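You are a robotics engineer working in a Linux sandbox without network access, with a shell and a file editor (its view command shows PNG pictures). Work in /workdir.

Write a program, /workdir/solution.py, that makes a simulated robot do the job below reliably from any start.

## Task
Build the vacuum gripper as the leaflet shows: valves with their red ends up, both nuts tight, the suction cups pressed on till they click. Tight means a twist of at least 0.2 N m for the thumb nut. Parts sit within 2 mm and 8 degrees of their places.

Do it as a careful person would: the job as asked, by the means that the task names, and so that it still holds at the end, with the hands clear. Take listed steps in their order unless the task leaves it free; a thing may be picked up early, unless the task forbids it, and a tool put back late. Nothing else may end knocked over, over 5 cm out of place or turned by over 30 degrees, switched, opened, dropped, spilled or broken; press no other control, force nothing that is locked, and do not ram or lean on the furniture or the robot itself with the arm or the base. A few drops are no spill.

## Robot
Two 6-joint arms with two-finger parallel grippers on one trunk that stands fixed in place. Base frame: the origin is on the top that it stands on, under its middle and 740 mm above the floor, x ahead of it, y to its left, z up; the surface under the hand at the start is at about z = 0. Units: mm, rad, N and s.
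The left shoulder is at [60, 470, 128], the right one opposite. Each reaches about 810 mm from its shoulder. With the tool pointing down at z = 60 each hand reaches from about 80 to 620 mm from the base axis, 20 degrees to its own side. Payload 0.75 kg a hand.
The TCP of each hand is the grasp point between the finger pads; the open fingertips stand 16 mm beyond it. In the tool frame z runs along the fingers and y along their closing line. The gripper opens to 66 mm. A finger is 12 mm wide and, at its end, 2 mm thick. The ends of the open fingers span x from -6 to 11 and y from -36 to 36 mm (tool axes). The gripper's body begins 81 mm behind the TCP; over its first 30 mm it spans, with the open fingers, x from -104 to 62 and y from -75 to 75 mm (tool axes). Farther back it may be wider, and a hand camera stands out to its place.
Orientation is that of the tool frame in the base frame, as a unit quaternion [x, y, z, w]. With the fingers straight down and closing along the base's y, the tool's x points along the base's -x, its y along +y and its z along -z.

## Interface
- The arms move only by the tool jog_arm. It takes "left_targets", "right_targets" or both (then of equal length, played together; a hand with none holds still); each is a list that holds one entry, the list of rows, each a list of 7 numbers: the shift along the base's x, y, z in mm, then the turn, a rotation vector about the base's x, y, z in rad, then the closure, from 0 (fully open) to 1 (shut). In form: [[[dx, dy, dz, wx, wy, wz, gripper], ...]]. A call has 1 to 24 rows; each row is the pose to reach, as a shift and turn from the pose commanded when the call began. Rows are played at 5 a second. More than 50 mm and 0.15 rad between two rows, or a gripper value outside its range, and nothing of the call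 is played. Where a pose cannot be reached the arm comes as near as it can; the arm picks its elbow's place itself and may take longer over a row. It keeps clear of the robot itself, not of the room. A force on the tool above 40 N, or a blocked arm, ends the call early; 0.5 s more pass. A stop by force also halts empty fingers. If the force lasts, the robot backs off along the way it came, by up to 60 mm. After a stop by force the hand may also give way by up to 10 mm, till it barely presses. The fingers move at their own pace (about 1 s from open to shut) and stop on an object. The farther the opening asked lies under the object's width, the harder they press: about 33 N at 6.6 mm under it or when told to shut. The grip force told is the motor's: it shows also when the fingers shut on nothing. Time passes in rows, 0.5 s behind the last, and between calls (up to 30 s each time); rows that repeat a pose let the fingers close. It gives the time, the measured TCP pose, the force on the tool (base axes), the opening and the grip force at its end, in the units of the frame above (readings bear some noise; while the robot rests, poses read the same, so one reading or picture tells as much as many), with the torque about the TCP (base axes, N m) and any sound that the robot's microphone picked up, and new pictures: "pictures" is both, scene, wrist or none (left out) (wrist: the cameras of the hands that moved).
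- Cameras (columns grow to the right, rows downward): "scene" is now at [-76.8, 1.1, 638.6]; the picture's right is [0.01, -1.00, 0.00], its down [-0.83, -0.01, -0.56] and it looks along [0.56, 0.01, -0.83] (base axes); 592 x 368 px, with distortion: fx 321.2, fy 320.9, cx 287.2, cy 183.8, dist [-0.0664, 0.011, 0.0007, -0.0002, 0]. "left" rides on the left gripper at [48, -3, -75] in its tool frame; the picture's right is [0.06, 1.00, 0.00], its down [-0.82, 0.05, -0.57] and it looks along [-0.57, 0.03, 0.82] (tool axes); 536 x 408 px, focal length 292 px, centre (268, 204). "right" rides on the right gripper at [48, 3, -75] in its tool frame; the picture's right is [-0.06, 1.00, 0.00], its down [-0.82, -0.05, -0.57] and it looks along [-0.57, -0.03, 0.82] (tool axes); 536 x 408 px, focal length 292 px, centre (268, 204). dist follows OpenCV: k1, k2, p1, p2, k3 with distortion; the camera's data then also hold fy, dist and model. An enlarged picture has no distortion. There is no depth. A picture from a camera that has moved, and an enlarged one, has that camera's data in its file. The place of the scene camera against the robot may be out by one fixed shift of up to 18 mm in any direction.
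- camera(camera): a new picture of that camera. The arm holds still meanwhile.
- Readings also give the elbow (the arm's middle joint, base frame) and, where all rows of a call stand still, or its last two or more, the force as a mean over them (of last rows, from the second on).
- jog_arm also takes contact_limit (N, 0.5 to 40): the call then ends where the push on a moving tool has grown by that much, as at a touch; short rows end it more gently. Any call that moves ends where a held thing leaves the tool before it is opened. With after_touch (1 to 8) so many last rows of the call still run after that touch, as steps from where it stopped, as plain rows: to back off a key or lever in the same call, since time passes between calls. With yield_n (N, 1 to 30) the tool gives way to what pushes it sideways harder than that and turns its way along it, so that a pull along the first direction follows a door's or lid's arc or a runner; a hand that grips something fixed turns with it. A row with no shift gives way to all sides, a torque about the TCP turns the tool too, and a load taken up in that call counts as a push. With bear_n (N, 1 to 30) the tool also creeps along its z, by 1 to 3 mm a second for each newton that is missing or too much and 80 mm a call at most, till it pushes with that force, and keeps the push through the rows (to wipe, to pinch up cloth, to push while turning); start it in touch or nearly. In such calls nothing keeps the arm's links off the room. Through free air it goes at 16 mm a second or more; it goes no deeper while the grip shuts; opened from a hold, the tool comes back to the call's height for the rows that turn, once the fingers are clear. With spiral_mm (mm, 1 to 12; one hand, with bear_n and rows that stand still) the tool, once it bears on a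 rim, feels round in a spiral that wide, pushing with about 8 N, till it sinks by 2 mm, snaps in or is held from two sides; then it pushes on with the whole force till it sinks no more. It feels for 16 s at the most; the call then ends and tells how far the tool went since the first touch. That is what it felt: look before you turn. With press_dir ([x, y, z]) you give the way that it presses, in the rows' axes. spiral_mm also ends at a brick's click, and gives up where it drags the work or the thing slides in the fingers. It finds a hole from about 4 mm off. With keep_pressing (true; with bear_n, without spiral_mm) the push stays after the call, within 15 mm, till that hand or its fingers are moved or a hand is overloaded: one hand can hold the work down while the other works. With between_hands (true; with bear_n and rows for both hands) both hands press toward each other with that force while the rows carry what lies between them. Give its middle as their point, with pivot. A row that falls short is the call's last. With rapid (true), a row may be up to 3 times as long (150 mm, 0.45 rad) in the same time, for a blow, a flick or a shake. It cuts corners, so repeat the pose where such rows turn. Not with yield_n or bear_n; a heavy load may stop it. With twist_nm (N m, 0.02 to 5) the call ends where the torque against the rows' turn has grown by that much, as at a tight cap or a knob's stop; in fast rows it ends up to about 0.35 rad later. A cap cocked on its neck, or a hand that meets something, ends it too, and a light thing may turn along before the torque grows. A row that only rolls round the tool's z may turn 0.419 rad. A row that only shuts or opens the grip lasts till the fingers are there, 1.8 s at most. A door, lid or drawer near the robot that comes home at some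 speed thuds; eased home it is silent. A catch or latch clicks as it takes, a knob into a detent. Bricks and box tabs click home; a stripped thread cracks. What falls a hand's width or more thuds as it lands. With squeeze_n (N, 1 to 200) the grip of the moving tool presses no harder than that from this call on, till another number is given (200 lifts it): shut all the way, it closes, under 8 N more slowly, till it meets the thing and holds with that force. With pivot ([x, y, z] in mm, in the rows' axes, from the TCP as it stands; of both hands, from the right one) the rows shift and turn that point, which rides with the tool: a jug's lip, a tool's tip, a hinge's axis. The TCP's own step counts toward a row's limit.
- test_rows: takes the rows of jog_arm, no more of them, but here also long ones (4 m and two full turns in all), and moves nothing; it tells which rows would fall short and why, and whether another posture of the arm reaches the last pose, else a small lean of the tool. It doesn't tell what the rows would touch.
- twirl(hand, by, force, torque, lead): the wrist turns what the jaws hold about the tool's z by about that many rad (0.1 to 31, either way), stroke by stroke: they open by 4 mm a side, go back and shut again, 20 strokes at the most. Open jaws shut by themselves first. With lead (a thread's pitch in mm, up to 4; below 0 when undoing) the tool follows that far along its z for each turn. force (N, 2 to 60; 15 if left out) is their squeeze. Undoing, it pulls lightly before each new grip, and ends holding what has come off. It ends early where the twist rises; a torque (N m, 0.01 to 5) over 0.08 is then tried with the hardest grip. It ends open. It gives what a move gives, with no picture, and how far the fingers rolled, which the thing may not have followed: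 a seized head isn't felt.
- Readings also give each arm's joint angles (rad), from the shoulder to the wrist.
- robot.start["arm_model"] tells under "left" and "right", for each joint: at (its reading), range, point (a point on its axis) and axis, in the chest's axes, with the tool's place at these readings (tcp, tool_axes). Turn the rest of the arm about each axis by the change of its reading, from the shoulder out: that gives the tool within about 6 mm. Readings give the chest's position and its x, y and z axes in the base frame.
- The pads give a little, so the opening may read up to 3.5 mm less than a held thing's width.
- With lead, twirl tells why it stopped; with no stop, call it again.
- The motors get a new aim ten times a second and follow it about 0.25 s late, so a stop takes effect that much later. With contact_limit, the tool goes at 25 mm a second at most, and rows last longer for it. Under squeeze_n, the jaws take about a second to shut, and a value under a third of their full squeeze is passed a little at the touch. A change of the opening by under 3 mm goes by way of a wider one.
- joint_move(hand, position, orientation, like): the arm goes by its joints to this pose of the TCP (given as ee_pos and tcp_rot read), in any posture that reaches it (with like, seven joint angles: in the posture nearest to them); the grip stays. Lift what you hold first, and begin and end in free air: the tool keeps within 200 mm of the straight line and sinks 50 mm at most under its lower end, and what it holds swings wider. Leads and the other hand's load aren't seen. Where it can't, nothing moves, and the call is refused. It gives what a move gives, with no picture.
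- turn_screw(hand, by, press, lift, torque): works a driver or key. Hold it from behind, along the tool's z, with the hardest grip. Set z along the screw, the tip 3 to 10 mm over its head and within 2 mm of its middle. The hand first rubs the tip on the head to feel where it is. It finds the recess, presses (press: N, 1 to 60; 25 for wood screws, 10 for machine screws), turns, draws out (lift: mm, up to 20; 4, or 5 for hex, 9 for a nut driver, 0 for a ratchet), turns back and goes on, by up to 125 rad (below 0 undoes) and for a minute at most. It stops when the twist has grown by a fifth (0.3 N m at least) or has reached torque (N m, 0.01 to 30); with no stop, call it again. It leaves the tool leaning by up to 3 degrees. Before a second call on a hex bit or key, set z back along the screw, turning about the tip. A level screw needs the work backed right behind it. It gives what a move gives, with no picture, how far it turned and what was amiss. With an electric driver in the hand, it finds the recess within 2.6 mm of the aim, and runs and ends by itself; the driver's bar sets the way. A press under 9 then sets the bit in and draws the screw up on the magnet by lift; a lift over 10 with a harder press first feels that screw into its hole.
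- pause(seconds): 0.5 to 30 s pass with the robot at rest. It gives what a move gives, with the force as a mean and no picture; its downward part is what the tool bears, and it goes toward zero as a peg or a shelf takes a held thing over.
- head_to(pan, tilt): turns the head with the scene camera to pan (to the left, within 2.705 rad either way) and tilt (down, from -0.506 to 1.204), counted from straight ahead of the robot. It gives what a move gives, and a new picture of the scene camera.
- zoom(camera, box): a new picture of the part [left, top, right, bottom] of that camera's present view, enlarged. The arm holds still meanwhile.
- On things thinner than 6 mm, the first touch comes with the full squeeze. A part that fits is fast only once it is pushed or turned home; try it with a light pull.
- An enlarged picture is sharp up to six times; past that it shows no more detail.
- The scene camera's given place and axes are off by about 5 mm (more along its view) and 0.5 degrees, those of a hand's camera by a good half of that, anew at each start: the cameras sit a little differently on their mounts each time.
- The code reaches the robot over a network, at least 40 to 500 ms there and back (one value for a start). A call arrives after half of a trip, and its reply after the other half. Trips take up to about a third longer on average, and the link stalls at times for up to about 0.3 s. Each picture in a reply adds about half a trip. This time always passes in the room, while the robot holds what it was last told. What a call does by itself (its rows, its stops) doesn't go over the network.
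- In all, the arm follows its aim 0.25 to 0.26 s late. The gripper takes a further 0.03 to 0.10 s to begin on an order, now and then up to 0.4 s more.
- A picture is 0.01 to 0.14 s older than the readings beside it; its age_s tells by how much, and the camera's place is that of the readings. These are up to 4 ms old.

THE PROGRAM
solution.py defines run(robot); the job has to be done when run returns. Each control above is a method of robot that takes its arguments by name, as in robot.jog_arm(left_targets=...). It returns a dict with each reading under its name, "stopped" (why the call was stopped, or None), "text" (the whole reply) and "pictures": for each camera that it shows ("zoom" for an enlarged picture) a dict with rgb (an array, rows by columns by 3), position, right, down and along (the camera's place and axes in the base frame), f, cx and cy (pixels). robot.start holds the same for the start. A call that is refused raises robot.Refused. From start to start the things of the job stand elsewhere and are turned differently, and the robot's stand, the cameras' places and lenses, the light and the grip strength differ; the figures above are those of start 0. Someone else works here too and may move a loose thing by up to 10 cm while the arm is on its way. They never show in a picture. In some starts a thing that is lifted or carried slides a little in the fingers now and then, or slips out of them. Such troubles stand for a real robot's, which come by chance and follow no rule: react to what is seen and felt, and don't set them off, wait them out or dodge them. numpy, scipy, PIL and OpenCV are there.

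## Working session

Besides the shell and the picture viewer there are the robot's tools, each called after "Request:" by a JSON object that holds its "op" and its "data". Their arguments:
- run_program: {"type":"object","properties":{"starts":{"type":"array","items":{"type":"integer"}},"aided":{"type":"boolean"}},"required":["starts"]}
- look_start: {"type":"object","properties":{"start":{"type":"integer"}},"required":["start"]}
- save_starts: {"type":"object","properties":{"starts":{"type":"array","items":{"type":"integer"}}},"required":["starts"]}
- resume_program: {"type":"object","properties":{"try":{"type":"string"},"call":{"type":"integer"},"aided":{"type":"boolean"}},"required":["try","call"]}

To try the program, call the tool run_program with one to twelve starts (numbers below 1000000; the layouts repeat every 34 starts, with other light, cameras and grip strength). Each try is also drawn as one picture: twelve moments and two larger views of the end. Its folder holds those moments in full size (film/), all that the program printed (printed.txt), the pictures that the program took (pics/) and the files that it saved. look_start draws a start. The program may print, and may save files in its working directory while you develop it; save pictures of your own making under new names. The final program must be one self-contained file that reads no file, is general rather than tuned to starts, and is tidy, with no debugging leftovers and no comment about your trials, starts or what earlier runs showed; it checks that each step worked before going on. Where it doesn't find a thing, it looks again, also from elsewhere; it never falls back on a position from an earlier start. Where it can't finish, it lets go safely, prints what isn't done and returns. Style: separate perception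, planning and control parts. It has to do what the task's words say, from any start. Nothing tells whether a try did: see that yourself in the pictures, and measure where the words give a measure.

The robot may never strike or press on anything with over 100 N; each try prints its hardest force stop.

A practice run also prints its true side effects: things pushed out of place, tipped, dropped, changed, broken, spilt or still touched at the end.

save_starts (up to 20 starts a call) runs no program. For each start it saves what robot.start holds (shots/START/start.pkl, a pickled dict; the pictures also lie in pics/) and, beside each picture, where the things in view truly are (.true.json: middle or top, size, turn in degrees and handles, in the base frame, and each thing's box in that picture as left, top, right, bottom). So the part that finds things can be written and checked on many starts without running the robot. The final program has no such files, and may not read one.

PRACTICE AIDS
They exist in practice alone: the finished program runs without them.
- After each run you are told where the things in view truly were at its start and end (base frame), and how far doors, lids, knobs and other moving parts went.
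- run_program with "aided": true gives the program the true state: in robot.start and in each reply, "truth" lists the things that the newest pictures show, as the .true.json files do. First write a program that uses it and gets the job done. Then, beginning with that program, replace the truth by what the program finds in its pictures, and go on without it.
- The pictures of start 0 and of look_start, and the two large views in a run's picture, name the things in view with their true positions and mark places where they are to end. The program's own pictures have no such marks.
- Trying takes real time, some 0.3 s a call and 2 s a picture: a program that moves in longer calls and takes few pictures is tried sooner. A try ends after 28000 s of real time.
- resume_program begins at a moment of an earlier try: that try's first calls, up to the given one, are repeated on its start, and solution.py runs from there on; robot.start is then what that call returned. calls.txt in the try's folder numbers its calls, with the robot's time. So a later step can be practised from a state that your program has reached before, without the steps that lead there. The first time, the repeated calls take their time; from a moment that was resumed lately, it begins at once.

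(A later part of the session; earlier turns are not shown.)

```bash
cd /workdir && cat src/c2_finding*
```

```text
def stitched(tiles):
    """One picture from enlarged pictures that share a camera."""
    f = np.mean([tile.f for tile in tiles])
    low = np.min([-tile.centre / tile.f for tile in tiles], axis=0) * f
    high = np.max([(tile.size - tile.centre) / tile.f for tile in tiles], axis=0) * f
    size = tuple(int(n) for n in high - low)
    total, weight = np.zeros((size[1], size[0], 3), np.float32), np.zeros(size[::-1], np.float32)
    for tile in tiles:
        scale = f / tile.f
        warp = np.c_[scale * np.eye(2), -low - 0.5 - scale * (tile.centre - 0.5)]
        inner = cv2.distanceTransform(np.pad(np.ones(tile.size[::-1] - 2, np.uint8), 1),
                                      cv2.DIST_C, 3) ** 2
        share = cv2.warpAffine(inner, warp, size)
        total += cv2.warpAffine(tile.rgb, warp, size, flags=cv2.INTER_CUBIC) * share[..., None]
        weight += share
    axes = tiles[0].read_pose
    picture = Picture(dict(rgb=total / np.maximum(weight, 1e-6)[..., None], f=f, cx=-low[0],
                           cy=-low[1], position=axes[:3, 3], right=axes[:3, 0], down=axes[:3, 1],
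                           along=axes[:3, 2]), tiles[0].tone)
    picture.covered[weight < 1] = 1
    return picture


def edge_maps(image, shown):
    """For eight directions, how clearly an edge runs across each near each pixel."""
    gradients = [cv2.Sobel(np.log(image + 10), cv2.CV_32F, *order) / 8 for order in ((1, 0), (0, 1))]
    maps = []
    for angle in np.arange(8) * np.pi / 8:
        c, s = float(np.cos(angle)), float(np.sin(angle))
        across = np.linalg.norm(gradients[0] * c + gradients[1] * s, axis=2)
        along = np.linalg.norm(gradients[1] * c - gradients[0] * s, axis=2)
        edges = np.clip((across - along) / 0.05, 0, 1) * shown
        edges = cv2.GaussianBlur(cv2.dilate(edges, np.ones((2, 2))), (0, 0), 1.0)
        maps.append(edges - cv2.blur(edges, (15, 15)))
    return maps


def search_large(picture, kind, poses, extent, cell):
    """Slides each of the poses, which share a place, over a view from above by up to `extent`
    along x and y. Gives the poses at which edges and colour agree best with the kind."""
    level = carry(poses[0], (0, 0, min(kind.height, 10) if kind is not HOUSING else 23))[2]
    middle, slide, rim = poses[0][:2, 3], (np.array(extent) / cell).astype(int), int(150 / cell)
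    x, y = (middle[i] + cell * np.arange(-slide[i] - rim, slide[i] + rim + 1) for i in (0, 1))
    pixels = picture.pixel(np.dstack([*np.meshgrid(x, y), np.full((len(y), len(x)), level)]))
    shown = cv2.erode(picture.shows(pixels).astype(np.float32), np.ones((3, 3)))
    blur = 0.4 * cell * picture.f / length(picture.pose[:3, 3] - poses[0][:3, 3])
    maps = edge_maps(picture.sample(cv2.GaussianBlur(picture.smooth, (0, 0), blur), pixels), shown)
    spots = np.array([(*port, 12) for port in PORTS] if kind is PLATE else
                     [(x, y, 3) for x in (-100, 0, 100) for y in (-50, 50)])
    if kind.colour:
        colour = shown * picture.sample(picture.colour(kind.colour).astype(np.float32), pixels)
        maps.append(10 * (cv2.blur(colour, (5, 5)) - (kind is PLATE) * cv2.blur(colour, (17, 17))))

    def flat(points):
        return (picture.on_level(picture.pixel(points), level)[:, :2] - middle) / cell + rim

    found = []
    for pose in poses:
        points, tangents = (column[::3] for column in kind.shape.contour(picture.view_of(pose)))
        places = flat(carry(pose, points))
        run = flat(carry(pose, points + tangents)) - places
        channels = np.round(np.arctan2(run[:, 0], -run[:, 1]) / (np.pi / 8)) % 8
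        marks = np.c_[channels, places]
        if kind.colour:
            marks = np.r_[marks, np.c_[np.full(len(spots), 8), flat(carry(pose, spots))]]
        score = np.zeros(2 * slide[::-1] + 1, np.float32)
        for channel, column, row in np.round(marks).astype(int).clip(0, 2 * rim):
            score += maps[channel][row:row + score.shape[0], column:column + score.shape[1]]
        _, best, _, place = cv2.minMaxLoc(score)
        found.append((best, shifted(pose, (*(cell * (place - slide)), 0))))
    return [pose for _, pose in sorted(found, key=lambda entry: -entry[0])]


LOOSE = np.array([10, 10, 10, 0.08, 0.08, 0.08])


def find_large(picture, kind, poses, extent, cell=2.5, spread=LOOSE):
    """The best fit of the housing, gasket or plate among the results of a search."""
    reach = 4.5 * picture.f / length(picture.pose[:3, 3] - poses[0][:3, 3])
    fits = [fit_shape(picture, kind.shape, picture.view_of(pose), spread, max(reach, 4))
            for pose in search_large(picture, kind, poses, extent, cell)[:4]]
    best = max(fits, key=lambda fit: fit.matched)
    for factor in (2, 1, 3):
        if best.share < 0.88:
            again = fit_shape(picture, kind.shape, best.view, spread, max(factor * reach, 4))
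            best = max(best, again, key=lambda fit: fit.matched)
    return best


def find_anywhere(picture, kind, level):
    """Looks for the housing, gasket or plate all over the bench, then again where it may be."""
    if kind is not GASKET:
        picture = copy.copy(picture)
        picture.covered = picture.covered | cv2.morphologyEx(
            picture.colour(GASKET.colour), cv2.MORPH_OPEN, np.ones((9, 9)))
    turn = 2 * np.pi if kind is HOUSING else np.pi
    poses = [upright(280, 0, level, yaw) for yaw in np.arange(0, turn, 0.06)]
    tried, fits = [], []
    for rough in search_large(picture, kind, poses, (280, 520), 3.5):
        if len(tried) < 3 and not any(map(is_sure, fits)) and all(
                length((rough - other)[:2, 3]) > 40 for other in tried):
            tried.append(rough)
            fits.append(find_near(picture, kind, rough, 15, flips=(0, np.pi)) if kind is HOUSING
                        else find_leaning(picture, kind, rough, 15))
    return max(fits, key=lambda fit: (is_sure(fit), fit.merit))


def find_near(picture, kind, pose, extent, flips=(0,), spread=LOOSE):
    poses = [pose @ upright(0, 0, 0, flip + yaw)
             for flip in flips for yaw in np.linspace(-0.09, 0.09, 7)]
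    return find_large(picture, kind, poses, (extent, extent), spread=spread)


def find_leaning(picture, kind, pose, extent):
    """Looks near a pose for the gasket or the plate, which may lean on something."""
    best = find_near(picture, kind, pose, extent)
    toward_camera = picture.pose[:3, 3] - pose[:3, 3]
    for lean, bearing in itertools.product((0.1, 0.25, 0.45), np.arange(4) * np.pi / 2):
        if best.share < 0.88:
            leaning = pose @ pose_of(turn=lean * about_z(bearing)[:, 1])
            sunk = max(-carry(leaning, kind.shape.corners)[:, 2].min(), 0)
            leaning = shifted(leaning, sunk * toward_camera / toward_camera[2])
            best = max(best, find_near(picture, kind, leaning, extent), key=lambda fit: fit.merit)
    return best


def is_sure(fit, least=60):
    return fit.matched >= least and fit.share > 0.7


CLEAR = 0.85    # the score of a small part that leaves no doubt


def window(image, middle, half, border=0):
    """The square of the image around a pixel, filled with `border` beyond the image."""
    move = np.float32([[1, 0, half - int(middle[0])], [0, 1, half - int(middle[1])]])
    return cv2.warpAffine(image, move, (2 * half + 1,) * 2, flags=cv2.INTER_NEAREST,
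                          borderValue=border)


def leaning_poses(kind, lean):
    """The ways in which a part with this lean touches the level z = 0, with its middle over the
    origin."""
    if 0 < lean < np.pi:
        spins, yaws = (0, np.pi / 2)[:len(kind.widths)], np.arange(20) * np.pi / 10
    else:
        spins, yaws = [0], [0] if kind.is_round else np.arange(12) * np.pi / 12
    for spin, yaw in itertools.product(spins, yaws):
        turn = about_z(yaw) @ about_y(lean) @ about_z(spin)
        x, y, _ = turn[:, 2] * kind.height / 2
        yield pose_of((-x, -y, -(kind.shape.corners @ turn[2]).min()), turn)


def fit_part(picture, kind, pose, spread, reach=6.0, frame=None, among=()):
    """Fits a part near a pose, maybe among convex bodies that hide some of it.
    Gives its pose and the fit."""
    shape = kind.shape.among(carry(inverse(pose), corners) for corners in among)
    fit = fit_shape(picture, shape, picture.view_of(pose), spread, reach, kind.tint, kind.grain,
                    frame)
    return picture.pose @ fit.view, fit


def best_first(parts):
    return sorted(parts, key=lambda part: -part.score)


def disc(radius):
    return cv2.getStructuringElement(cv2.MORPH_ELLIPSE, (2 * int(radius + 0.5) + 1,) * 2)


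class Search:
    """Looks for a kind of small part in a picture. Without a relief, it rests on the bench."""
    SLANTS = (0.35, 0.7, 1.0, 1.9, 2.25, 2.7)   # of a part that leans on something

    def __init__(self, picture, kind, relief=None):
        self.picture, self.kind, self.relief = copy.copy(picture), kind, relief
        mask = picture.colour(kind.colour)
        self.marker = picture.colour(kind.marker.colour) if kind.marker else None
        if kind is EJECTOR:
            mask |= self.marker & cv2.morphologyEx(mask, cv2.MORPH_CLOSE, np.ones((31, 31)))
        elif kind is NUT:
            mask |= cv2.dilate(self.marker, disc(1)) & cv2.dilate(mask, np.ones((31, 31)))
        mask = cv2.morphologyEx(mask, cv2.MORPH_CLOSE, np.ones((3, 3)))
        self.mask = cv2.morphologyEx(mask, cv2.MORPH_OPEN, np.ones((3, 3)))

    def all_parts(self):
        """The parts that show, each as its silhouette gives it."""
        picture, kind, found = self.picture, self.kind, []
        _, _, blobs, centres = cv2.connectedComponentsWithStats(self.mask & (1 - picture.covered))
        for (_, _, width, height, area), pixel in zip(blobs[1:], centres[1:] + 0.5):
            spot = picture.on_level(pixel, 0)
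            expected = (kind.widths[0] * picture.f / length(spot - picture.pose[:3, 3])) ** 2
            if not 0.3 * expected < area < 10 * expected or not -60 < spot[0] < 750:
                continue
            for _ in range(1 + int(area / expected / 0.9)):
                part = self._resting(pixel, max(width, height) // 2)
                if part.score > 0.4:
                    found.append(part)
                if part.score < 0.55:
                    break
                picture.cover(kind.shape, part.pose, 1)
        return found

    def _resting(self, pixel, slide):
        best = Part(self.kind, np.eye(4), -1.0)
        for lean, doubt in zip(self.kind.rests, (0, 0.08, 0.06)):
            if best.score < 0.9:
                part = self._silhouettes(lean, pixel, slide)[0]
                part.score -= doubt
                best = best_first((best, part))[0]
        return best

    def _silhouettes(self, lean, pixel, slide):
        """The parts with a given lean that best explain the colours near a pixel."""
        parts = [self._match(self._placed(rest, pixel, level), slide)
                 for rest in leaning_poses(self.kind, lean) for level in self._levels(rest, pixel)]
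        parts = [self._match(part.pose, slide // 3) for part in best_first(parts)[:6]]
        for part in parts:
            part.score -= self._marker_fault(part)
        return best_first(parts)

    def _placed(self, pose, pixel, level):
        """The pose, shifted to show its middle at a pixel and to rest on a level."""
        part = Part(self.kind, pose)
        return shifted(pose, self.picture.on_level(pixel, level + part.middle[2] - part.foot)
                       - part.middle)

    def _levels(self, pose, pixel):
        """The levels at which a part, turned like the pose and seen at a pixel, would rest."""
        if self.relief is None:
            return [0.0]
        part, levels = Part(self.kind, pose), np.arange(58.0)
        points = (carry(pose, self.kind.shape.skin) - part.middle) * (0.8, 0.8, 1)
        centres = self.picture.on_level(pixel, levels[:, None] + part.middle[2] - part.foot)
        rise = self.relief.supports(points + centres[:, None])
        return np.unique(np.round(levels + rise)[abs(rise) < abs(rise).min() + 0.8])

    def _stencil(self, pose, pixel):
        """Where a part shows its colours, as a square picture around a pixel, and half its side."""
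        shape, eye = self.kind.shape, self.picture.pose[:3, 3]
        solids = sorted(shape.solids, key=lambda solid: -length(carry(pose, solid.middle) - eye))
        outlines = [self.picture.pixel(carry(pose, solid.corners)) - pixel for solid in solids]
        half = int(min(1.3 * max(abs(outline).max() for outline in outlines), 300)) + 3
        inside = np.zeros((2 * half + 1,) * 2, np.uint8)
        for solid, outline in zip(solids, outlines):
            hull = cv2.convexHull((16 * ((0.99 - 1 / half) * outline + half)).astype(np.int32))
            cv2.fillConvexPoly(inside, hull, int(solid in shape.outlined), shift=4)
        return inside, half

    def _match(self, pose, slide):
        """Slides a pose by some pixels to where its silhouette best fills the mask."""
        picture, part = self.picture, Part(self.kind, pose)
        pixel = picture.pixel(part.middle)
        inside, half = self._stencil(pose, pixel)
        around = cv2.dilate(inside, np.ones((half // 5 * 2 + 3,) * 2)) - inside
        seen = 1 - window(picture.covered, pixel, half + slide, 1).astype(np.float32)
        filled = window(self.mask, pixel, half + slide) * seen
        within, beside, visible = (
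            cv2.matchTemplate(image, template.astype(np.float32), cv2.TM_CCORR)
            for image, template in ((filled, inside), (filled, around), (seen, inside)))
        score = within / np.maximum(visible, 0.75 * inside.sum()) - 0.6 * beside / around.sum()
        _, value, _, place = cv2.minMaxLoc(score)
        pixel = np.floor(pixel) + 0.5 + place - slide
        level = min(self._levels(pose, pixel), key=lambda level: abs(level - part.foot))
        return Part(self.kind, self._placed(pose, pixel, level), value)

    def _marker_fault(self, part):
        """How badly the marker's colour is missing where it should show, or shows elsewhere."""
        picture, kind, view = self.picture, self.kind, self.picture.view_of(part.pose)
        if kind.marker is None:
            return 0.0
        whole, expected, body = (picture.mask_of(shape, view)
                                 for shape in (kind.shape, kind.marker.shape, kind.marker.body))
        if kind.marker.is_behind(inverse(view)[:3, 3]):
            expected &= 1 - body
        if kind is NUT and part.rest == "upright":      # its collar is in the shade
            whole = body
        x, y, width, height = cv2.boundingRect(whole)
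        area = np.s_[max(y - 1, 0):y + height + 1, max(x - 1, 0):x + width + 1]
        near = disc(1.5 * picture.f / max(view[2, 3], 40))
        inner = cv2.erode(whole[area], near) & (1 - picture.covered[area])
        seen, expected = self.marker[area], expected[area]
        agreed = (seen & cv2.dilate(expected, near)) + (expected & cv2.dilate(seen, near))
        slack = 0.03 * inner.sum() + 1
        return 0.3 * float(1 - ((agreed * inner).sum() + slack)
                           / (((seen + expected) * inner).sum() + slack))

    def _filling(self, part):
        """How well a part's silhouette is filled with its colours, and nothing around it."""
        pixel = np.floor(self.picture.pixel(part.middle)) + 0.5
        inside, half = self._stencil(part.pose, pixel)
        around = cv2.dilate(inside, disc(half / 5 + 1)) - cv2.dilate(inside, disc(half / 20))
        seen, filled = 1 - window(self.picture.covered, pixel, half, 1), window(self.mask, pixel, half)
        within, beside = ((filled & region & seen).sum() / ((region & seen).sum() + 1)
                          for region in (inside, around))
        return float(within - beside)

    def _judged(self, pose, fit):
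        """The part, scored by its edges and its colours; these count less where they are dim."""
        part = Part(self.kind, pose, seen_closely=True)
        edges = fit.matched / max(fit.visible, 0.4 * len(self.kind.shape.contour(fit.view)[0]), 1)
        part.score = (0.6 * edges + 0.4 * max(self._filling(part), edges - 0.3)
                      - 0.7 * self._marker_fault(part))
        part.fit, part.terms = fit, (edges, self._filling(part), self._marker_fault(part))  # dev
        return part

    def refined(self, part, bodies, loosely=False):
        """A part placed exactly by its edges, and judged by these and by its colours."""
        rise, give = (2.5 if part.foot > 5 else 1.2), (0.03 if part.is_astray else 0.005)
        spin = 0.01 if self.kind.is_round and part.is_level else 0.2
        spread = (4, 4, 4, 0.2, 0.2, 0.2) if loosely else (3, 3, rise, give, give, spin)
        bodies = [corners for corners in bodies
                  if length(part.middle.clip(corners.min(0), corners.max(0)) - part.middle) < 30]
        return self._judged(*fit_part(self.picture, self.kind, part.pose, spread, 7,
                                      pose_of(part.middle), bodies))

    def examine(self, sighting, bodies, may_lean):
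        """The pose that best explains a sighting: a resting one or, failing that, a slanted one."""
        pixel = self.picture.pixel(sighting.middle)
        slide = int(8 * self.picture.f / length(sighting.middle - self.picture.pose[:3, 3]))
        found = best_first(self.refined(part, bodies) for lean in self.kind.rests
                           for part in self._silhouettes(lean, pixel, slide)[:3])[:1]
        if found[0].score < CLEAR and may_lean:
            guesses = best_first(part for lean in self.SLANTS if lean < self.kind.rests[-1]
                                 for part in self._silhouettes(lean, pixel, slide)[:2])
            for guess in guesses[:8] + found[:1]:
                part = self.refined(self.refined(guess, bodies, True), bodies, True)
                part.score -= 0.08 + 0.15 * self._is_end_on(part.pose)
                found.append(part)
        return best_first(found)[0]

    def _is_end_on(self, pose):
        """Whether a plain cylinder is seen along its axis. An end alone looks just like that."""
        view = self.picture.view_of(pose)
        return self.kind in (FILTER, VALVE) and abs(unit(view[:3, 3]) @ view[:3, 2]) > 0.96

    def in_hand(self, tool, held):
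        """A part's pose in the tool's frame, near `held` or slid from there between the fingers.
        None if the picture doesn't bear out any."""
        kind, top = self.kind, carry(held, (0, 0, self.kind.height))
        spread = (2, 0.4, 2.5, 0.08 if kind.has_thin_rim else 0.004, 0.08, 0.004)
        sways = (0, -0.2, 0.2) if kind.has_thin_rim else (0,)
        found, to_beat = None, 0.4
        for swing, down, sway in itertools.product((0, -0.2, 0.2, -0.45, 0.45), (0, -5, 5), sways):
            slid = pose_of((0, 0, down)) @ turn_about(top, (sway, swing, 0)) @ held
            pose, fit = fit_part(self.picture, kind, tool @ slid, spread, 8,
                                 tool @ pose_of(top + (0, 0, down)))
            score = self._judged(pose, fit).score if kind in SMALL_KINDS else fit.share
            turn = length(difference(pose, tool @ held)[3:])
            if score - 0.3 * turn > to_beat and fit.matched > 15 and not (
                    turn > 0.1 and self._is_end_on(pose)):
                found, to_beat = inverse(tool) @ pose, score - 0.3 * turn + 0.08
                best = fit  # dev
            to_beat = max(to_beat, 0.55)
            if to_beat > CLEAR:
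                break
        trace("   held", kind.name, *(() if found is None else (carry(found, (0, 0, kind.height)) - top, difference(found, held)[3:] * 57, best.matched, best.visible, to_beat)))
        show("held " + kind.name, self.picture, (kind.shape, self.picture.view_of(tool @ (held if found is None else found))))
        return found


def bench_share(picture, spot, radius):
    """How much of a circle on the bench shows the bare bench or a stand."""
    pixels = picture.pixel(ring(spot[0], spot[1], 0, radius))
    return float(picture.sample(picture.colour("bench, wood"), pixels[None]).mean())


def blobs_of(picture, colour, closing):
    """The convex outlines, in pixels, of the regions of a colour, the largest first."""
    mask = picture.colour(colour) & (1 - picture.covered)
    mask = cv2.morphologyEx(mask, cv2.MORPH_OPEN, np.ones((3, 3)))
    mask = cv2.morphologyEx(mask, cv2.MORPH_CLOSE, np.ones((closing, closing)))
    outlines, _ = cv2.findContours(mask, cv2.RETR_EXTERNAL, cv2.CHAIN_APPROX_SIMPLE)
    outlines = sorted(outlines, key=cv2.contourArea, reverse=True)
    return [cv2.convexHull(outline)[:, 0] + 0.5 for outline in outlines if len(outline) > 3]


def find_prisms(picture, colour, height, least_area):
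    """Upright bodies of a colour and height, such as bins and stands."""
    prisms = []
    for outline in blobs_of(picture, colour, 5):
        foot, top = (picture.on_level(outline, z)[:, :2].astype(np.float32) for z in (0, height))
        area, corners = cv2.intersectConvexConvex(foot, top)
        if least_area < area < 60000 and corners[:, 0, 0].min() > -50:
            corners = cv2.approxPolyDP(corners, 2.0, True)[:, 0]
            prisms.append(Shape([[(x, y, z) for x, y in corners for z in (0, height)]]))
    return prisms


def find_stands(picture):
    """The stands; of one that is partly hidden, the piece that shows."""
    stands = []
    for prism in find_prisms(picture, STAND.colour, STAND_HEIGHT, 1500):
        middle, sides, angle = cv2.minAreaRect(prism.corners[:, :2].astype(np.float32))
        pose = upright(*middle, 0, np.radians(angle + 90 * np.argmax(sides)))
        pose, fit = fit_part(picture, STAND, pose, (8, 8, 1, 0.003, 0.003, 0.05), 10)
        trace("   stand", np.array(sides), pose[:3, 3], fit.matched, fit.visible)
        if is_sure(fit, 150):
            prism = Shape(bulk=[carry(pose, solid.corners) for solid in STAND.shape.solids])
        stands.append(prism)
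    return stands


LEAFLET_LEAN, LEAFLET_HEIGHT, EASEL_DEPTH, WALL_GAP, BIN_HEIGHT = 0.51, 300.0, 190.0, 225.0, 75.0


def find_leaflet(picture):
    """The leaflet at the back of the bench; and, with some margin, its easel and the wall."""
    for outline in blobs_of(picture, "white", 9)[:3]:
        foot = picture.on_level(outline, 0)
        if foot[:, 0].min() < 400 or np.ptp(foot[:, 1]) < 250:
            continue
        front = foot[foot[:, 0] < foot[:, 0].min() + 100]
        ends = front[[np.argmin(front[:, 0] + sign * front[:, 1]) for sign in (1, -1)]]
        across = ends[1] - ends[0]
        frame, width = upright(*ends.mean(axis=0), np.arctan2(-across[0], across[1])), length(across)
        sheet = block(2, 0, 4, width, 0, LEAFLET_HEIGHT) @ about_y(LEAFLET_LEAN).T
        easel = np.r_[sheet * (1, 1 + 10 / width, 1) + (-8, 0, 0),
                      rectangle(EASEL_DEPTH, 0, 0, 4, width + 10)]
        wall = block(WALL_GAP + 25, 0, 50, 1500, 0, 800)
        return [Shape([carry(frame, sheet)]), Shape(bulk=[carry(frame, easel), carry(frame, wall)])]
    return []


def find_furniture(picture):
    """The leaflet, the wall and the bins. What has colours like those of the parts is outlined."""
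    return find_leaflet(picture) + find_prisms(picture, "red", BIN_HEIGHT, 2500)


def without(picture, parts, shapes=()):
    """The picture with parts and other shapes left out."""
    picture = copy.copy(picture)
    for part in parts:
        picture.cover(part.kind.shape, part.pose, 3)
    for shape in shapes:
        picture.cover(shape, np.eye(4), 4)
    return picture


KNOBS = {PLATE: Shape(bulk=[solid.corners for solid in PLATE.shape.outlined]),
         HOUSING: Shape(bulk=[AIR_FITTING])}


def clear_view(picture, kind, layout):
    """The picture without the known things that could be taken for a small part of a kind."""
    others = [part for part in layout.loose if part.kind in SMALL_KINDS and (
        part.kind is not kind and part.score > 0.65)]
    shapes = [shape for shape in layout.furniture if shape.outlined]
    return without(picture, layout.exposed + others,
                   shapes if kind in (*CUPS, EJECTOR) else shapes + [layout.trunk])


def without_knobs(picture, layout):
    picture = copy.copy(picture)
    for part in layout.large_parts:
        if part.kind in KNOBS:
            picture.cover(KNOBS[part.kind], part.pose, 3)
    return picture


def find_parts(picture, kind, layout, raised=False):
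    """The loose parts of a kind that the layout doesn't know yet, the clearest first.
    If `raised`, small ones may also rest on the assembly or on something else."""
    if kind not in SMALL_KINDS:
        fit = find_anywhere(picture, kind, STAND_HEIGHT)
        return [Part(kind, picture.pose @ fit.view, fit.share)] if is_sure(fit) else []
    picture, large = clear_view(picture, kind, layout), layout.large_parts
    room = Obstacles(layout.furniture + [layout.trunk], [])
    found = [part for part in Search(without(picture, large), kind).all_parts()
             if abs(part.middle[1]) < 580 and bench_share(picture, part.middle, 32) > 0.25
             and room.distances(part.middle[None])[0] > 3]
    if raised:
        supports = Obstacles(layout.stands, large)
        found += [part for part in Search(without_knobs(picture, layout), kind,
                                          layout.relief()).all_parts()
                  if supports.distances(part.middle[None])[0] < 30]
    distinct = []
    for part in best_first(found):
        sight = unit(part.middle - picture.pose[:3, 3])
        apart = [length(np.cross(other.middle - part.middle, sight)) for other in distinct]
        if min(apart, default=np.inf) > 11 and not any(map(part.is_near, layout.loose)):
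            distinct.append(part)
    return distinct


def find_again(picture, part, layout):
    """A loose part as a hand's camera shows it, at or near its last place; None if it's gone."""
    kind = part.kind
    if kind not in SMALL_KINDS:
        fit = find_leaning(picture, kind, part.pose, 20)
        show("sight " + kind.name, picture, (kind.shape, fit.view))
        trace("   refined", fit.matched, fit.visible)
        return Part(kind, picture.pose @ fit.view, fit.share, True) if is_sure(fit) else None
    search = Search(clear_view(picture, kind, layout), kind, layout.relief())
    bodies = layout.bodies()
    best = search.refined(part, bodies)
    if best.score < CLEAR:
        sightings = sorted(find_parts(picture, kind, layout, raised=True),
                           key=lambda other: length(other.middle - part.middle))
        for other in sightings[:3]:
            if best.score < 0.55 or length((other.middle - part.middle)[:2]) < 20:
                room = layout.obstacles().distances(other.middle[None])[0]
                best = best_first((best, search.examine(other, bodies, room < 0.8 * kind.height)))[0]
    show("sight " + kind.name, search.picture, (kind.shape, best.fit.view))
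    trace("   refined", (best.middle - part.middle), "lean %.0f" % np.degrees(lean_of(best.pose)), best.fit.matched, best.fit.visible, np.array(best.terms), best.score)
    return best if best.score > 0.55 else None


def find_layer(picture, kind, pose):
    """The gasket or the plate near a pose, in the scene camera's picture; None if unclear."""
    found, fit = fit_part(picture, kind, pose, (3, 3, 1.5, 0.01, 0.01, 0.02), 7)
    trace("   layer", difference(found, pose) * [1, 1, 1, 57, 57, 57], fit.matched, fit.visible)
    show("layer", picture, (kind.shape, fit.view))
    return found if fit.share > 0.6 else None


def shows_seated(picture, seat, layout):
    """Whether the picture shows a part in its seat."""
    if picture is None:
        return False
    kind, pose = seat.kind, layout.assembly @ seat.pose
    found, fit = fit_part(picture, kind, pose, (2, 2, 2, 0.02, 0.02, 0.02), 7,
                          among=layout.bodies() if kind in SMALL_KINDS else ())
    miss = difference(found, pose)
    trace("   in seat", miss * [1, 1, 1, 57, 57, 57], fit.matched, fit.visible)
    show("seated " + kind.name, picture, (kind.shape, fit.view))
    return (fit.share > 0.55 and fit.matched > 15 and length(miss[:2]) < 4 and abs(miss[2]) < 3.5
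            and length(miss[3:5]) < (0.1 if kind in SMALL_KINDS else 0.03))
```

```bash
cd /workdir && cat src/d_planning*
```

```text
# ======================================================================================
# Planning
# ======================================================================================

FINGERS_DOWN = np.diag([-1.0, 1.0, -1.0])
STRETCHES = 0.34, 0.985     # the least and the most, as shares of the straight arm
HOVER = 40.0                # of the hand over the place where it takes a part
FINGER_GAPS = {7.0: 0.0, 4.0: 2.0, 2.5: 6.0}    # on each side of a part to be taken, and their costs
RELEASE_GAP = 3.0           # on each side of a part that they let go
SEATING_TILT = 0.62         # the most that the fingers lean on a part that goes into its seat
STEEPEST_SLANT = 0.52       # of the line along which the fingers close
TILTS = np.radians([0, 8, -8, 16, -16, 24, -24, 32, -32])
TURNING_TILTS = np.radians([40, -40, 47, -47, 75, -75, 90, -90, 135, -135, 142, -142, 180])


class Setback(Exception):
    """A step has not gone as planned."""


def tool_down(position, yaw, tilt=0.0):
    """The fingers point down and close across `yaw`; a tilt makes them point along it."""
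    return pose_of(position, about_z(yaw) @ FINGERS_DOWN @ about_y(-tilt))


FINGER_POINTS = np.concatenate([surface_points(corners, 6.0) for corners in whole_fingers(0.01)])
BODY_POINTS = np.concatenate([surface_points(corners, 20.0) for corners in HAND_BODY])


def hand_points(opening):
    aside = np.sign(FINGER_POINTS) * (0, min(opening, FULL_OPENING) / 2, 0)
    return np.r_[FINGER_POINTS + aside, BODY_POINTS]


def posture_cost(model, tool):
    """How awkward a pose is for an arm; infinite if the arm can't work there."""
    kinematics, joints = model.kinematics, model.joints_for(tool)
    if joints is None or joints[4] < 0.3 or (
            np.minimum(joints - kinematics.limits[:, 0], kinematics.limits[:, 1] - joints).min()
            < 0.12):
        return np.inf
    stretch = np.cos((joints[2] - kinematics.bend) / 2)
    if not STRETCHES[0] < stretch < STRETCHES[1]:
        return np.inf
    return (30 * max(stretch - 0.92, 0.42 - stretch, 0) + 0.15 * abs(joints[5])
            + 0.5 * abs(joints[3]))


def remoteness(model, point):
    """A rough measure of how hard it is for an arm to work at a point."""
    return (max(length(point[:2] - model.kinematics.shoulder[:2]) - 500, 0) / 100) ** 2


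@dataclass
class Hold:
    """One way to hold a part: the tool's pose in the part's frame, the width between the
    fingers, and a cost if they hold it less surely."""
    tool: np.ndarray
    width: float
    cost: float = 0.0

    @property
    def tilt(self):
        return np.pi - lean_of(self.tool)


def top_holds(kind, depth):
    """The holds in which a part can go into its seat."""
    for tilt, (side, width) in itertools.product(TILTS, enumerate(kind.widths)):
        level = kind.height - depth + 4 * abs(np.sin(tilt))
        aside = (kind is not NUT) * PAD_MIDDLE + 4 * np.sin(tilt)
        yield Hold(tool_down((0, 0, level), np.pi / 2 * (1 - side), tilt)
                   @ pose_of((-aside, 0, -FINGERTIP)), width)


def side_holds(kind, tilts):
    """The fingers lean far on a part, and take it by its waist or by its collar."""
    grips = [(kind.waist, side, width) for side, width in enumerate(kind.widths)]
    for tilt in tilts:
        by_collar = [(4.0, 0, kind.collar)] if kind.collar and abs(tilt) > 1 else []
        for level, side, width in grips + by_collar:
            tool = tool_down((0, 0, level), np.pi / 2 * (1 - side), tilt)
            beyond = min(0.25 * min(width, *kind.widths), 9)
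            yield Hold(tool @ pose_of((-PAD_MIDDLE, 0, beyond - FINGERTIP)), width)
            if beyond > 4:
                yield Hold(tool @ pose_of((-PAD_MIDDLE, 0, 3 - FINGERTIP)), width, 2.5)


def end_holds(kind):
    """The fingers take a lying part by its two ends."""
    spins = [0] if kind.is_round else np.arange(12) * np.pi / 12
    for spin, side in itertools.product(spins, () if kind.has_thin_rim else (-1, 1)):
        tool = upright(0, 0, kind.height / 2, spin) @ pose_of(turn=(side * np.pi / 2, 0, 0))
        yield Hold(tool @ pose_of((-PAD_MIDDLE, 0, 4 - FINGERTIP)), kind.height)


def like_poses(kind, pose):
    """The poses in which a part looks the same."""
    count = 24 if kind.is_round else 2
    ends = [pose] + [pose @ pose_of((0, 0, kind.height), (np.pi, 0, 0))] * kind.is_reversible
    return [end @ upright(0, 0, 0, 2 * np.pi * k / count) for end in ends for k in range(count)]


def best_stance(model, hold, poses, gap, obstacles, bound=COLLISION, roll=None):
    """The cost and the pose, among the given ones of a part, in which an arm best holds it.
    The hand must be able to rise from there, and should need to turn little from `roll`."""
    options = []
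    for pose in poses:
        tool = pose @ hold.tool
        slant = abs(tool[2, 1])
        if slant < STEEPEST_SLANT and tool[2, 2] < -0.55:
            cost = posture_cost(model, shifted(tool, (0, 0, 30))) + 15 * slant
            if cost < bound:
                cost += posture_cost(model, tool)
            if cost < bound:
                turn = 0 if roll is None else abs(model.joints_for(tool)[5] - roll)
                options.append((cost + 0.2 * turn, pose))
    best, points = (bound, None), hand_points(hold.width + 2 * gap)
    for cost, pose in sorted(options, key=lambda option: option[0]):
        if cost < best[0]:
            cost += obstacles.crowding(carry(pose @ hold.tool, points))
            best = min(best, (cost, pose), key=lambda option: option[0])
    return best


@dataclass
class Stroke:
    """The wrist's roll from `first` to `last` over a stud, and the tool's pose at the first."""
    first: float
    last: float
    tool: np.ndarray

    def at(self, roll):
        return self.tool @ upright(0, 0, 0, roll - self.first)


def nut_grip(layout, seat):
    """Where the grasp point stays while the fingers run a nut down its stud."""
    return carry(layout.assembly @ seat.pose, (0, 0, 11 + FINGERTIP))


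def plan_stroke(model, layout, seat):
    """The widest free roll of the upright tool over a nut's seat; None if that is too little."""
    base = tool_down(nut_grip(layout, seat), 0.0)
    obstacles = layout.obstacles(Part(NUT, layout.assembly @ seat.pose))
    joints = model.joints_for(base)
    if joints is None:
        return None
    points, run, widest = hand_points(NUT.widths[0] + 12), [], []
    for roll in np.linspace(-2.4, 2.4, 25):
        tool = base @ upright(0, 0, 0, roll - joints[5])
        free = (posture_cost(model, shifted(tool, (0, 0, 25))) < np.inf
                and obstacles.gaps(carry(tool, points)).min() > 5)
        run = run + [(roll, tool)] if free else []
        widest = max(widest, run, key=len)
    return Stroke(widest[0][0], widest[-1][0], widest[0][1]) if len(widest) > 8 else None


def seated_poses(model, hold, layout, seat):
    """The poses in which an arm can bring a part to its seat in a given hold."""
    pose = layout.assembly @ seat.pose
    if seat.kind is not NUT:
        return like_poses(seat.kind, pose) if hold.tilt < SEATING_TILT else []
    if hold.tilt > 0.06 or length(hold.tool[:2, 3]) > 2.5:
        return []
    stroke = plan_stroke(model, layout, seat)
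    if stroke is None:
        return []
    return [pose @ upright(0, 0, 0, yaw_of(stroke.tool) - yaw_of(pose @ hold.tool))]


def free_spots(models, layout, part, seat, count=6):
    """Open places on the bench near a part, within easy reach of the arm next to its seat."""
    spots = np.array([(x, y, 10.0) for x in range(90, 520, 25) for y in range(-400, 401, 25)])
    giver, taker = (min(models.values(), key=lambda model: length(model.kinematics.shoulder - point))
                    for point in (part.middle, (layout.assembly @ seat.pose)[:3, 3]))
    room = layout.obstacles(part).distances(spots)
    costs = [-min(free, 80) / 25 + COLLISION * (free < 35) + length(spot - part.middle) / 250
             + remoteness(giver, spot) + 8 * remoteness(taker, spot)
             for spot, free in zip(spots, room)]
    chosen = []
    for index in np.argsort(costs):
        spot = spots[index] * (1, 1, 0)
        if (len(chosen) < count and all(length(spot - other) > 50 for other in chosen)
                and all(length((spot - model.kinematics.shoulder)[:2]) > 250
                        for model in models.values())
                and posture_cost(taker, tool_down(spot + 80 * UP, 0.0)) < np.inf):
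            chosen.append(spot)
    return chosen


def is_easy_to_turn(model, part, obstacles):
    """Whether the hand can come at a part slantwise to turn it toward standing, with room to
    spare."""
    tilt = np.radians(40 if part.rest == "lying" else 142)
    poses = like_poses(part.kind, part.pose)
    return any(best_stance(model, hold, poses, 8.0, obstacles, 8.0)[1] is not None
               for hold in side_holds(part.kind, (tilt, -tilt)))


def bench_poses(models, kind, lean, rest, spots, obstacles):
    """The poses with a given lean in which to put a part down. It drops from there to the lean
    `rest`, in which it must stand or be easy to turn."""
    poses = []
    for spot, (pose, resting) in itertools.product(
            spots, zip(leaning_poses(kind, lean), itertools.cycle(leaning_poses(kind, rest)))):
        part = Part(kind, shifted(resting, spot))
        if rest == 0 or any(is_easy_to_turn(model, part, obstacles) for model in models.values()):
            poses += like_poses(kind, shifted(pose, spot))
    return poses


def destinations(models, layout, part, seat):
    """Where a part may go next, best first: to its seat, or to the bench for a new hold.
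    Each is a function that gives the part's poses there for an arm and a hold."""
    yield partial(seated_poses, layout=layout, seat=seat)
    kind = part.kind
    if kind in SMALL_KINDS:
        spots, obstacles = free_spots(models, layout, part, seat), layout.obstacles(part)
        for lean, rest in (0, 0), (0.2, 0), (kind.lying,) * 2, (1.85, kind.lying), (np.pi, np.pi):
            poses = bench_poses(models, kind, lean, rest, spots, obstacles)
            yield lambda model, hold, poses=poses: poses


@dataclass
class Pickup:
    """How an arm takes a part, which it sees as having the pose `source`, for a seat."""
    arm: str
    part: Part
    source: np.ndarray
    hold: Hold
    gap: float
    seat: Seat

    @property
    def tool(self):
        return self.source @ self.hold.tool


def is_untried(tool, layout):
    return all(length(change[:3]) > 12 or length(change[3:]) > 0.3
               for change in (difference(tool, failed) for failed in layout.failed_grips))


def plan_pickup(models, layout, part, seat):
    """The best way to take a part on toward its seat; None if there is none."""
    kind, obstacles = part.kind, layout.obstacles(part)
    sources = like_poses(kind, part.pose)
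    depth = kind.grip_depth if kind is not GASKET else min(kind.grip_depth, part.middle[2] + 1)
    holds = list(top_holds(kind, depth))
    if kind in SMALL_KINDS:
        holds += [*side_holds(kind, TURNING_TILTS), *end_holds(kind)]
    stances = []
    for hold in holds:
        untried = [pose for pose in sources if is_untried(pose @ hold.tool, layout)]
        for name, gap in itertools.product(models, FINGER_GAPS):
            cost, source = best_stance(models[name], hold, untried, gap, obstacles)
            if source is not None:
                lean = max(np.pi - lean_of(source @ hold.tool), min(hold.tilt, SEATING_TILT))
                stances.append((cost + hold.cost + 5 * lean + FINGER_GAPS[gap],
                                Pickup(name, part, source, hold, gap, seat)))
    stances.sort(key=lambda stance: stance[0])
    for targets in destinations(models, layout, part, seat):
        bound, best = COLLISION, None
        for cost, pickup in stances:
            if cost < bound:
                model = models[pickup.arm]
                placing, target = best_stance(
                    model, pickup.hold, targets(model, pickup.hold), RELEASE_GAP, obstacles,
                    bound - cost, model.joints_for(pickup.tool)[5])
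                if target is not None:
                    bound, best = cost + placing, pickup
        if best is not None:
            return best
    return None


def plan_next_pickup(models, layout, kind):
    """Shares out the loose parts of a kind among their open seats, and plans for the first pair.
    Parts that rest on the assembly come first, then the pairs that need the longest reach.
    None if no hand can take any."""
    parts, seats = [part for part in layout.loose if part.kind is kind], layout.open_seats(kind)
    places = [(layout.assembly @ seat.pose)[:3, 3] for seat in seats]
    effort = np.array([[min(remoteness(model, part.middle) + remoteness(model, place)
                            for model in models.values()) for place in places] for part in parts])
    blocks = 100 * np.array([[length((part.middle - place)[:2]) < 25 for place in places]
                             for part in parts])
    pairs = zip(*linear_sum_assignment(effort - blocks))
    for row, column in sorted(pairs, key=lambda pair: -(effort + blocks)[pair]):
        pickup = plan_pickup(models, layout, parts[row], seats[column])
        if pickup is not None:
            return pickup
    return None


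def plan_hover(model, layout, pickup):
    """Where the open hand waits over a part: if there is room, back along its fingers, so that
    its camera has the part in full view."""
    above = shifted(pickup.tool, HOVER * UP)
    back = shifted(above, -1.25 * HOVER * above[:3, 2] * (1, 1, 0))
    room = layout.obstacles(pickup.part).gaps(carry(back, hand_points(FULL_OPENING))).min()
    return back if room > 8 and posture_cost(model, back) < np.inf else above


@dataclass
class Load:
    """A part in a hand."""
    part: Part              # as it lay before it was taken
    seat: Seat
    taken_at: np.ndarray    # the tool's pose
    held: np.ndarray        # its pose in the tool's frame
    width: float
    opening: float          # as read when it was taken
    tries: int = 0          # to bring it over its place
    misses: int = 0         # of its seat
    may_seat: bool = True   # otherwise it is to be put down again

    @property
    def hold(self):
        return Hold(inverse(self.held), self.width)


def plan_placing(models, arm, layout, load, roll):
    """Where an arm puts its load: whether in its seat, and in what pose.
    If there is no better place, the hand goes back to where it took the part."""
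    obstacles, part, hold = layout.obstacles(), load.part, load.hold
    for rank, targets in enumerate(destinations(models, layout, part, load.seat)):
        if rank > 0 or load.may_seat:
            _, target = best_stance(models[arm], hold, targets(models[arm], hold), RELEASE_GAP,
                                    obstacles, roll=roll)
            if target is not None:
                return rank == 0, target
    back = Part(part.kind, load.taken_at @ load.held)
    return False, shifted(back.pose, (part.foot - back.foot) * UP)


def plan_view(models, layout, point, distance):
    """The arm and the tool's pose with which to look at a point ahead of the fingers, from as
    near above as will do."""
    best, obstacles = (COLLISION, None, None), layout.obstacles()
    screens = Obstacles([layout.trunk] + layout.furniture, [])
    for tilt, farther in itertools.product(TILTS[TILTS >= 0], (1.0, 1.7)):
        hold = Hold(tool_down((0, 0, 0), 0, tilt) @ pose_of(np.array((0.3, 0, -1)) * farther * distance),
                    FULL_OPENING, 5 * tilt + 4 * (farther - 1))
        for name, model in models.items():
            sight = np.linspace(0.1, 1, 10)[:, None] * (hold.tool @ model.mount)[:3, 3]
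            poses = [pose for pose in (upright(*point, k * np.pi / 6) for k in range(12))
                     if screens.distances(carry(pose, sight)).min() > 0]
            cost, pose = best_stance(model, hold, poses, 0, obstacles, best[0] - hold.cost)
            if pose is not None:
                best = (cost + hold.cost, name, pose @ hold.tool)
    return best[1:]


def within_reach(model, tool):
    """The joints for a pose, drawn in toward the shoulder as far as the arm's length needs."""
    inward = unit((model.kinematics.shoulder - tool[:3, 3]) * (1, 1, 0))
    for distance in range(0, 400, 4):
        joints = model.joints_for(shifted(tool, distance * inward))
        if joints is not None and np.cos((joints[2] - model.kinematics.bend) / 2) < 0.993:
            return joints
    raise Setback("a pose lies beyond the arm's reach")


def straight_path(model, start, goal, step, turn_step=0.1):
    """Joints along a straight line of the tool."""
    change = difference(goal, start)
    count = int(max(length(change[:3]) / step, length(change[3:]) / turn_step)) + 1
    return [within_reach(model, between(start, goal, k / count)) for k in range(1, count + 1)]


def sweep(model, start, goal, step):
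    """Poses along an even turn of the joints, at an evenly changing height."""
    first, last = within_reach(model, start), within_reach(model, goal)
    count = max(1.2 * length(goal[:3, 3] - start[:3, 3]) / step, abs(last - first).max() / 0.1)
    poses = []
    for share in np.linspace(0, 1, int(np.ceil(count)) + 1)[1:]:
        poses.append(model.tool(first + share * (last - first)))
        poses[-1][2, 3] = start[2, 3] + share * (goal[2, 3] - start[2, 3])
    return poses


def drawn_in(model, tool, radius):
    """The pose, shifted so that the wrist is no farther from the waist's axis than the radius."""
    outward = (carry(tool, (0, 0, -model.kinematics.hand)) - model.kinematics.shoulder) * (1, 1, 0)
    return shifted(tool, -max(length(outward) - radius, 0) * unit(outward))


def plan_route(model, joints, goal, points, obstacles, step):
    """Joints along a way that rises, crosses over everything and comes down on the goal; where
    something stands too high, the arm draws in first. `points` lie on the hand and its load."""
    start = model.tool(joints)
    hangs = max(pose[2, 3] - carry(pose, points)[:, 2].min() for pose in (start, goal))
    best = (-np.inf, None, None)
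    for level, radius in itertools.product((60, 80, 105, 150), (np.inf, 450, 370, 290)):
        first, last = (shifted(pose, max(level + hangs - pose[2, 3], 0) * UP)
                       for pose in (start, goal))
        corners = first, drawn_in(model, first, radius), drawn_in(model, last, radius), last
        across = [first] + [pose for leg in itertools.pairwise(corners)
                            for pose in sweep(model, *leg, step)]
        rooms = [obstacles.gaps(carry(pose, points)).min() for pose in across]
        if min(rooms) > best[0] + 1:
            best = (min(rooms), rooms[0], across)
        if min(rooms) >= 17:
            break
    room, room_at_start, across = best
    trace("   route", room, room_at_start) if room < 12 else 0
    if room < min(room_at_start, 0) - 2:
        raise Setback("there is no free way for the hand")
    return (straight_path(model, start, across[0], step)
            + [within_reach(model, pose) for pose in across[1:]]
            + straight_path(model, across[-1], goal, 0.6 * step))
```

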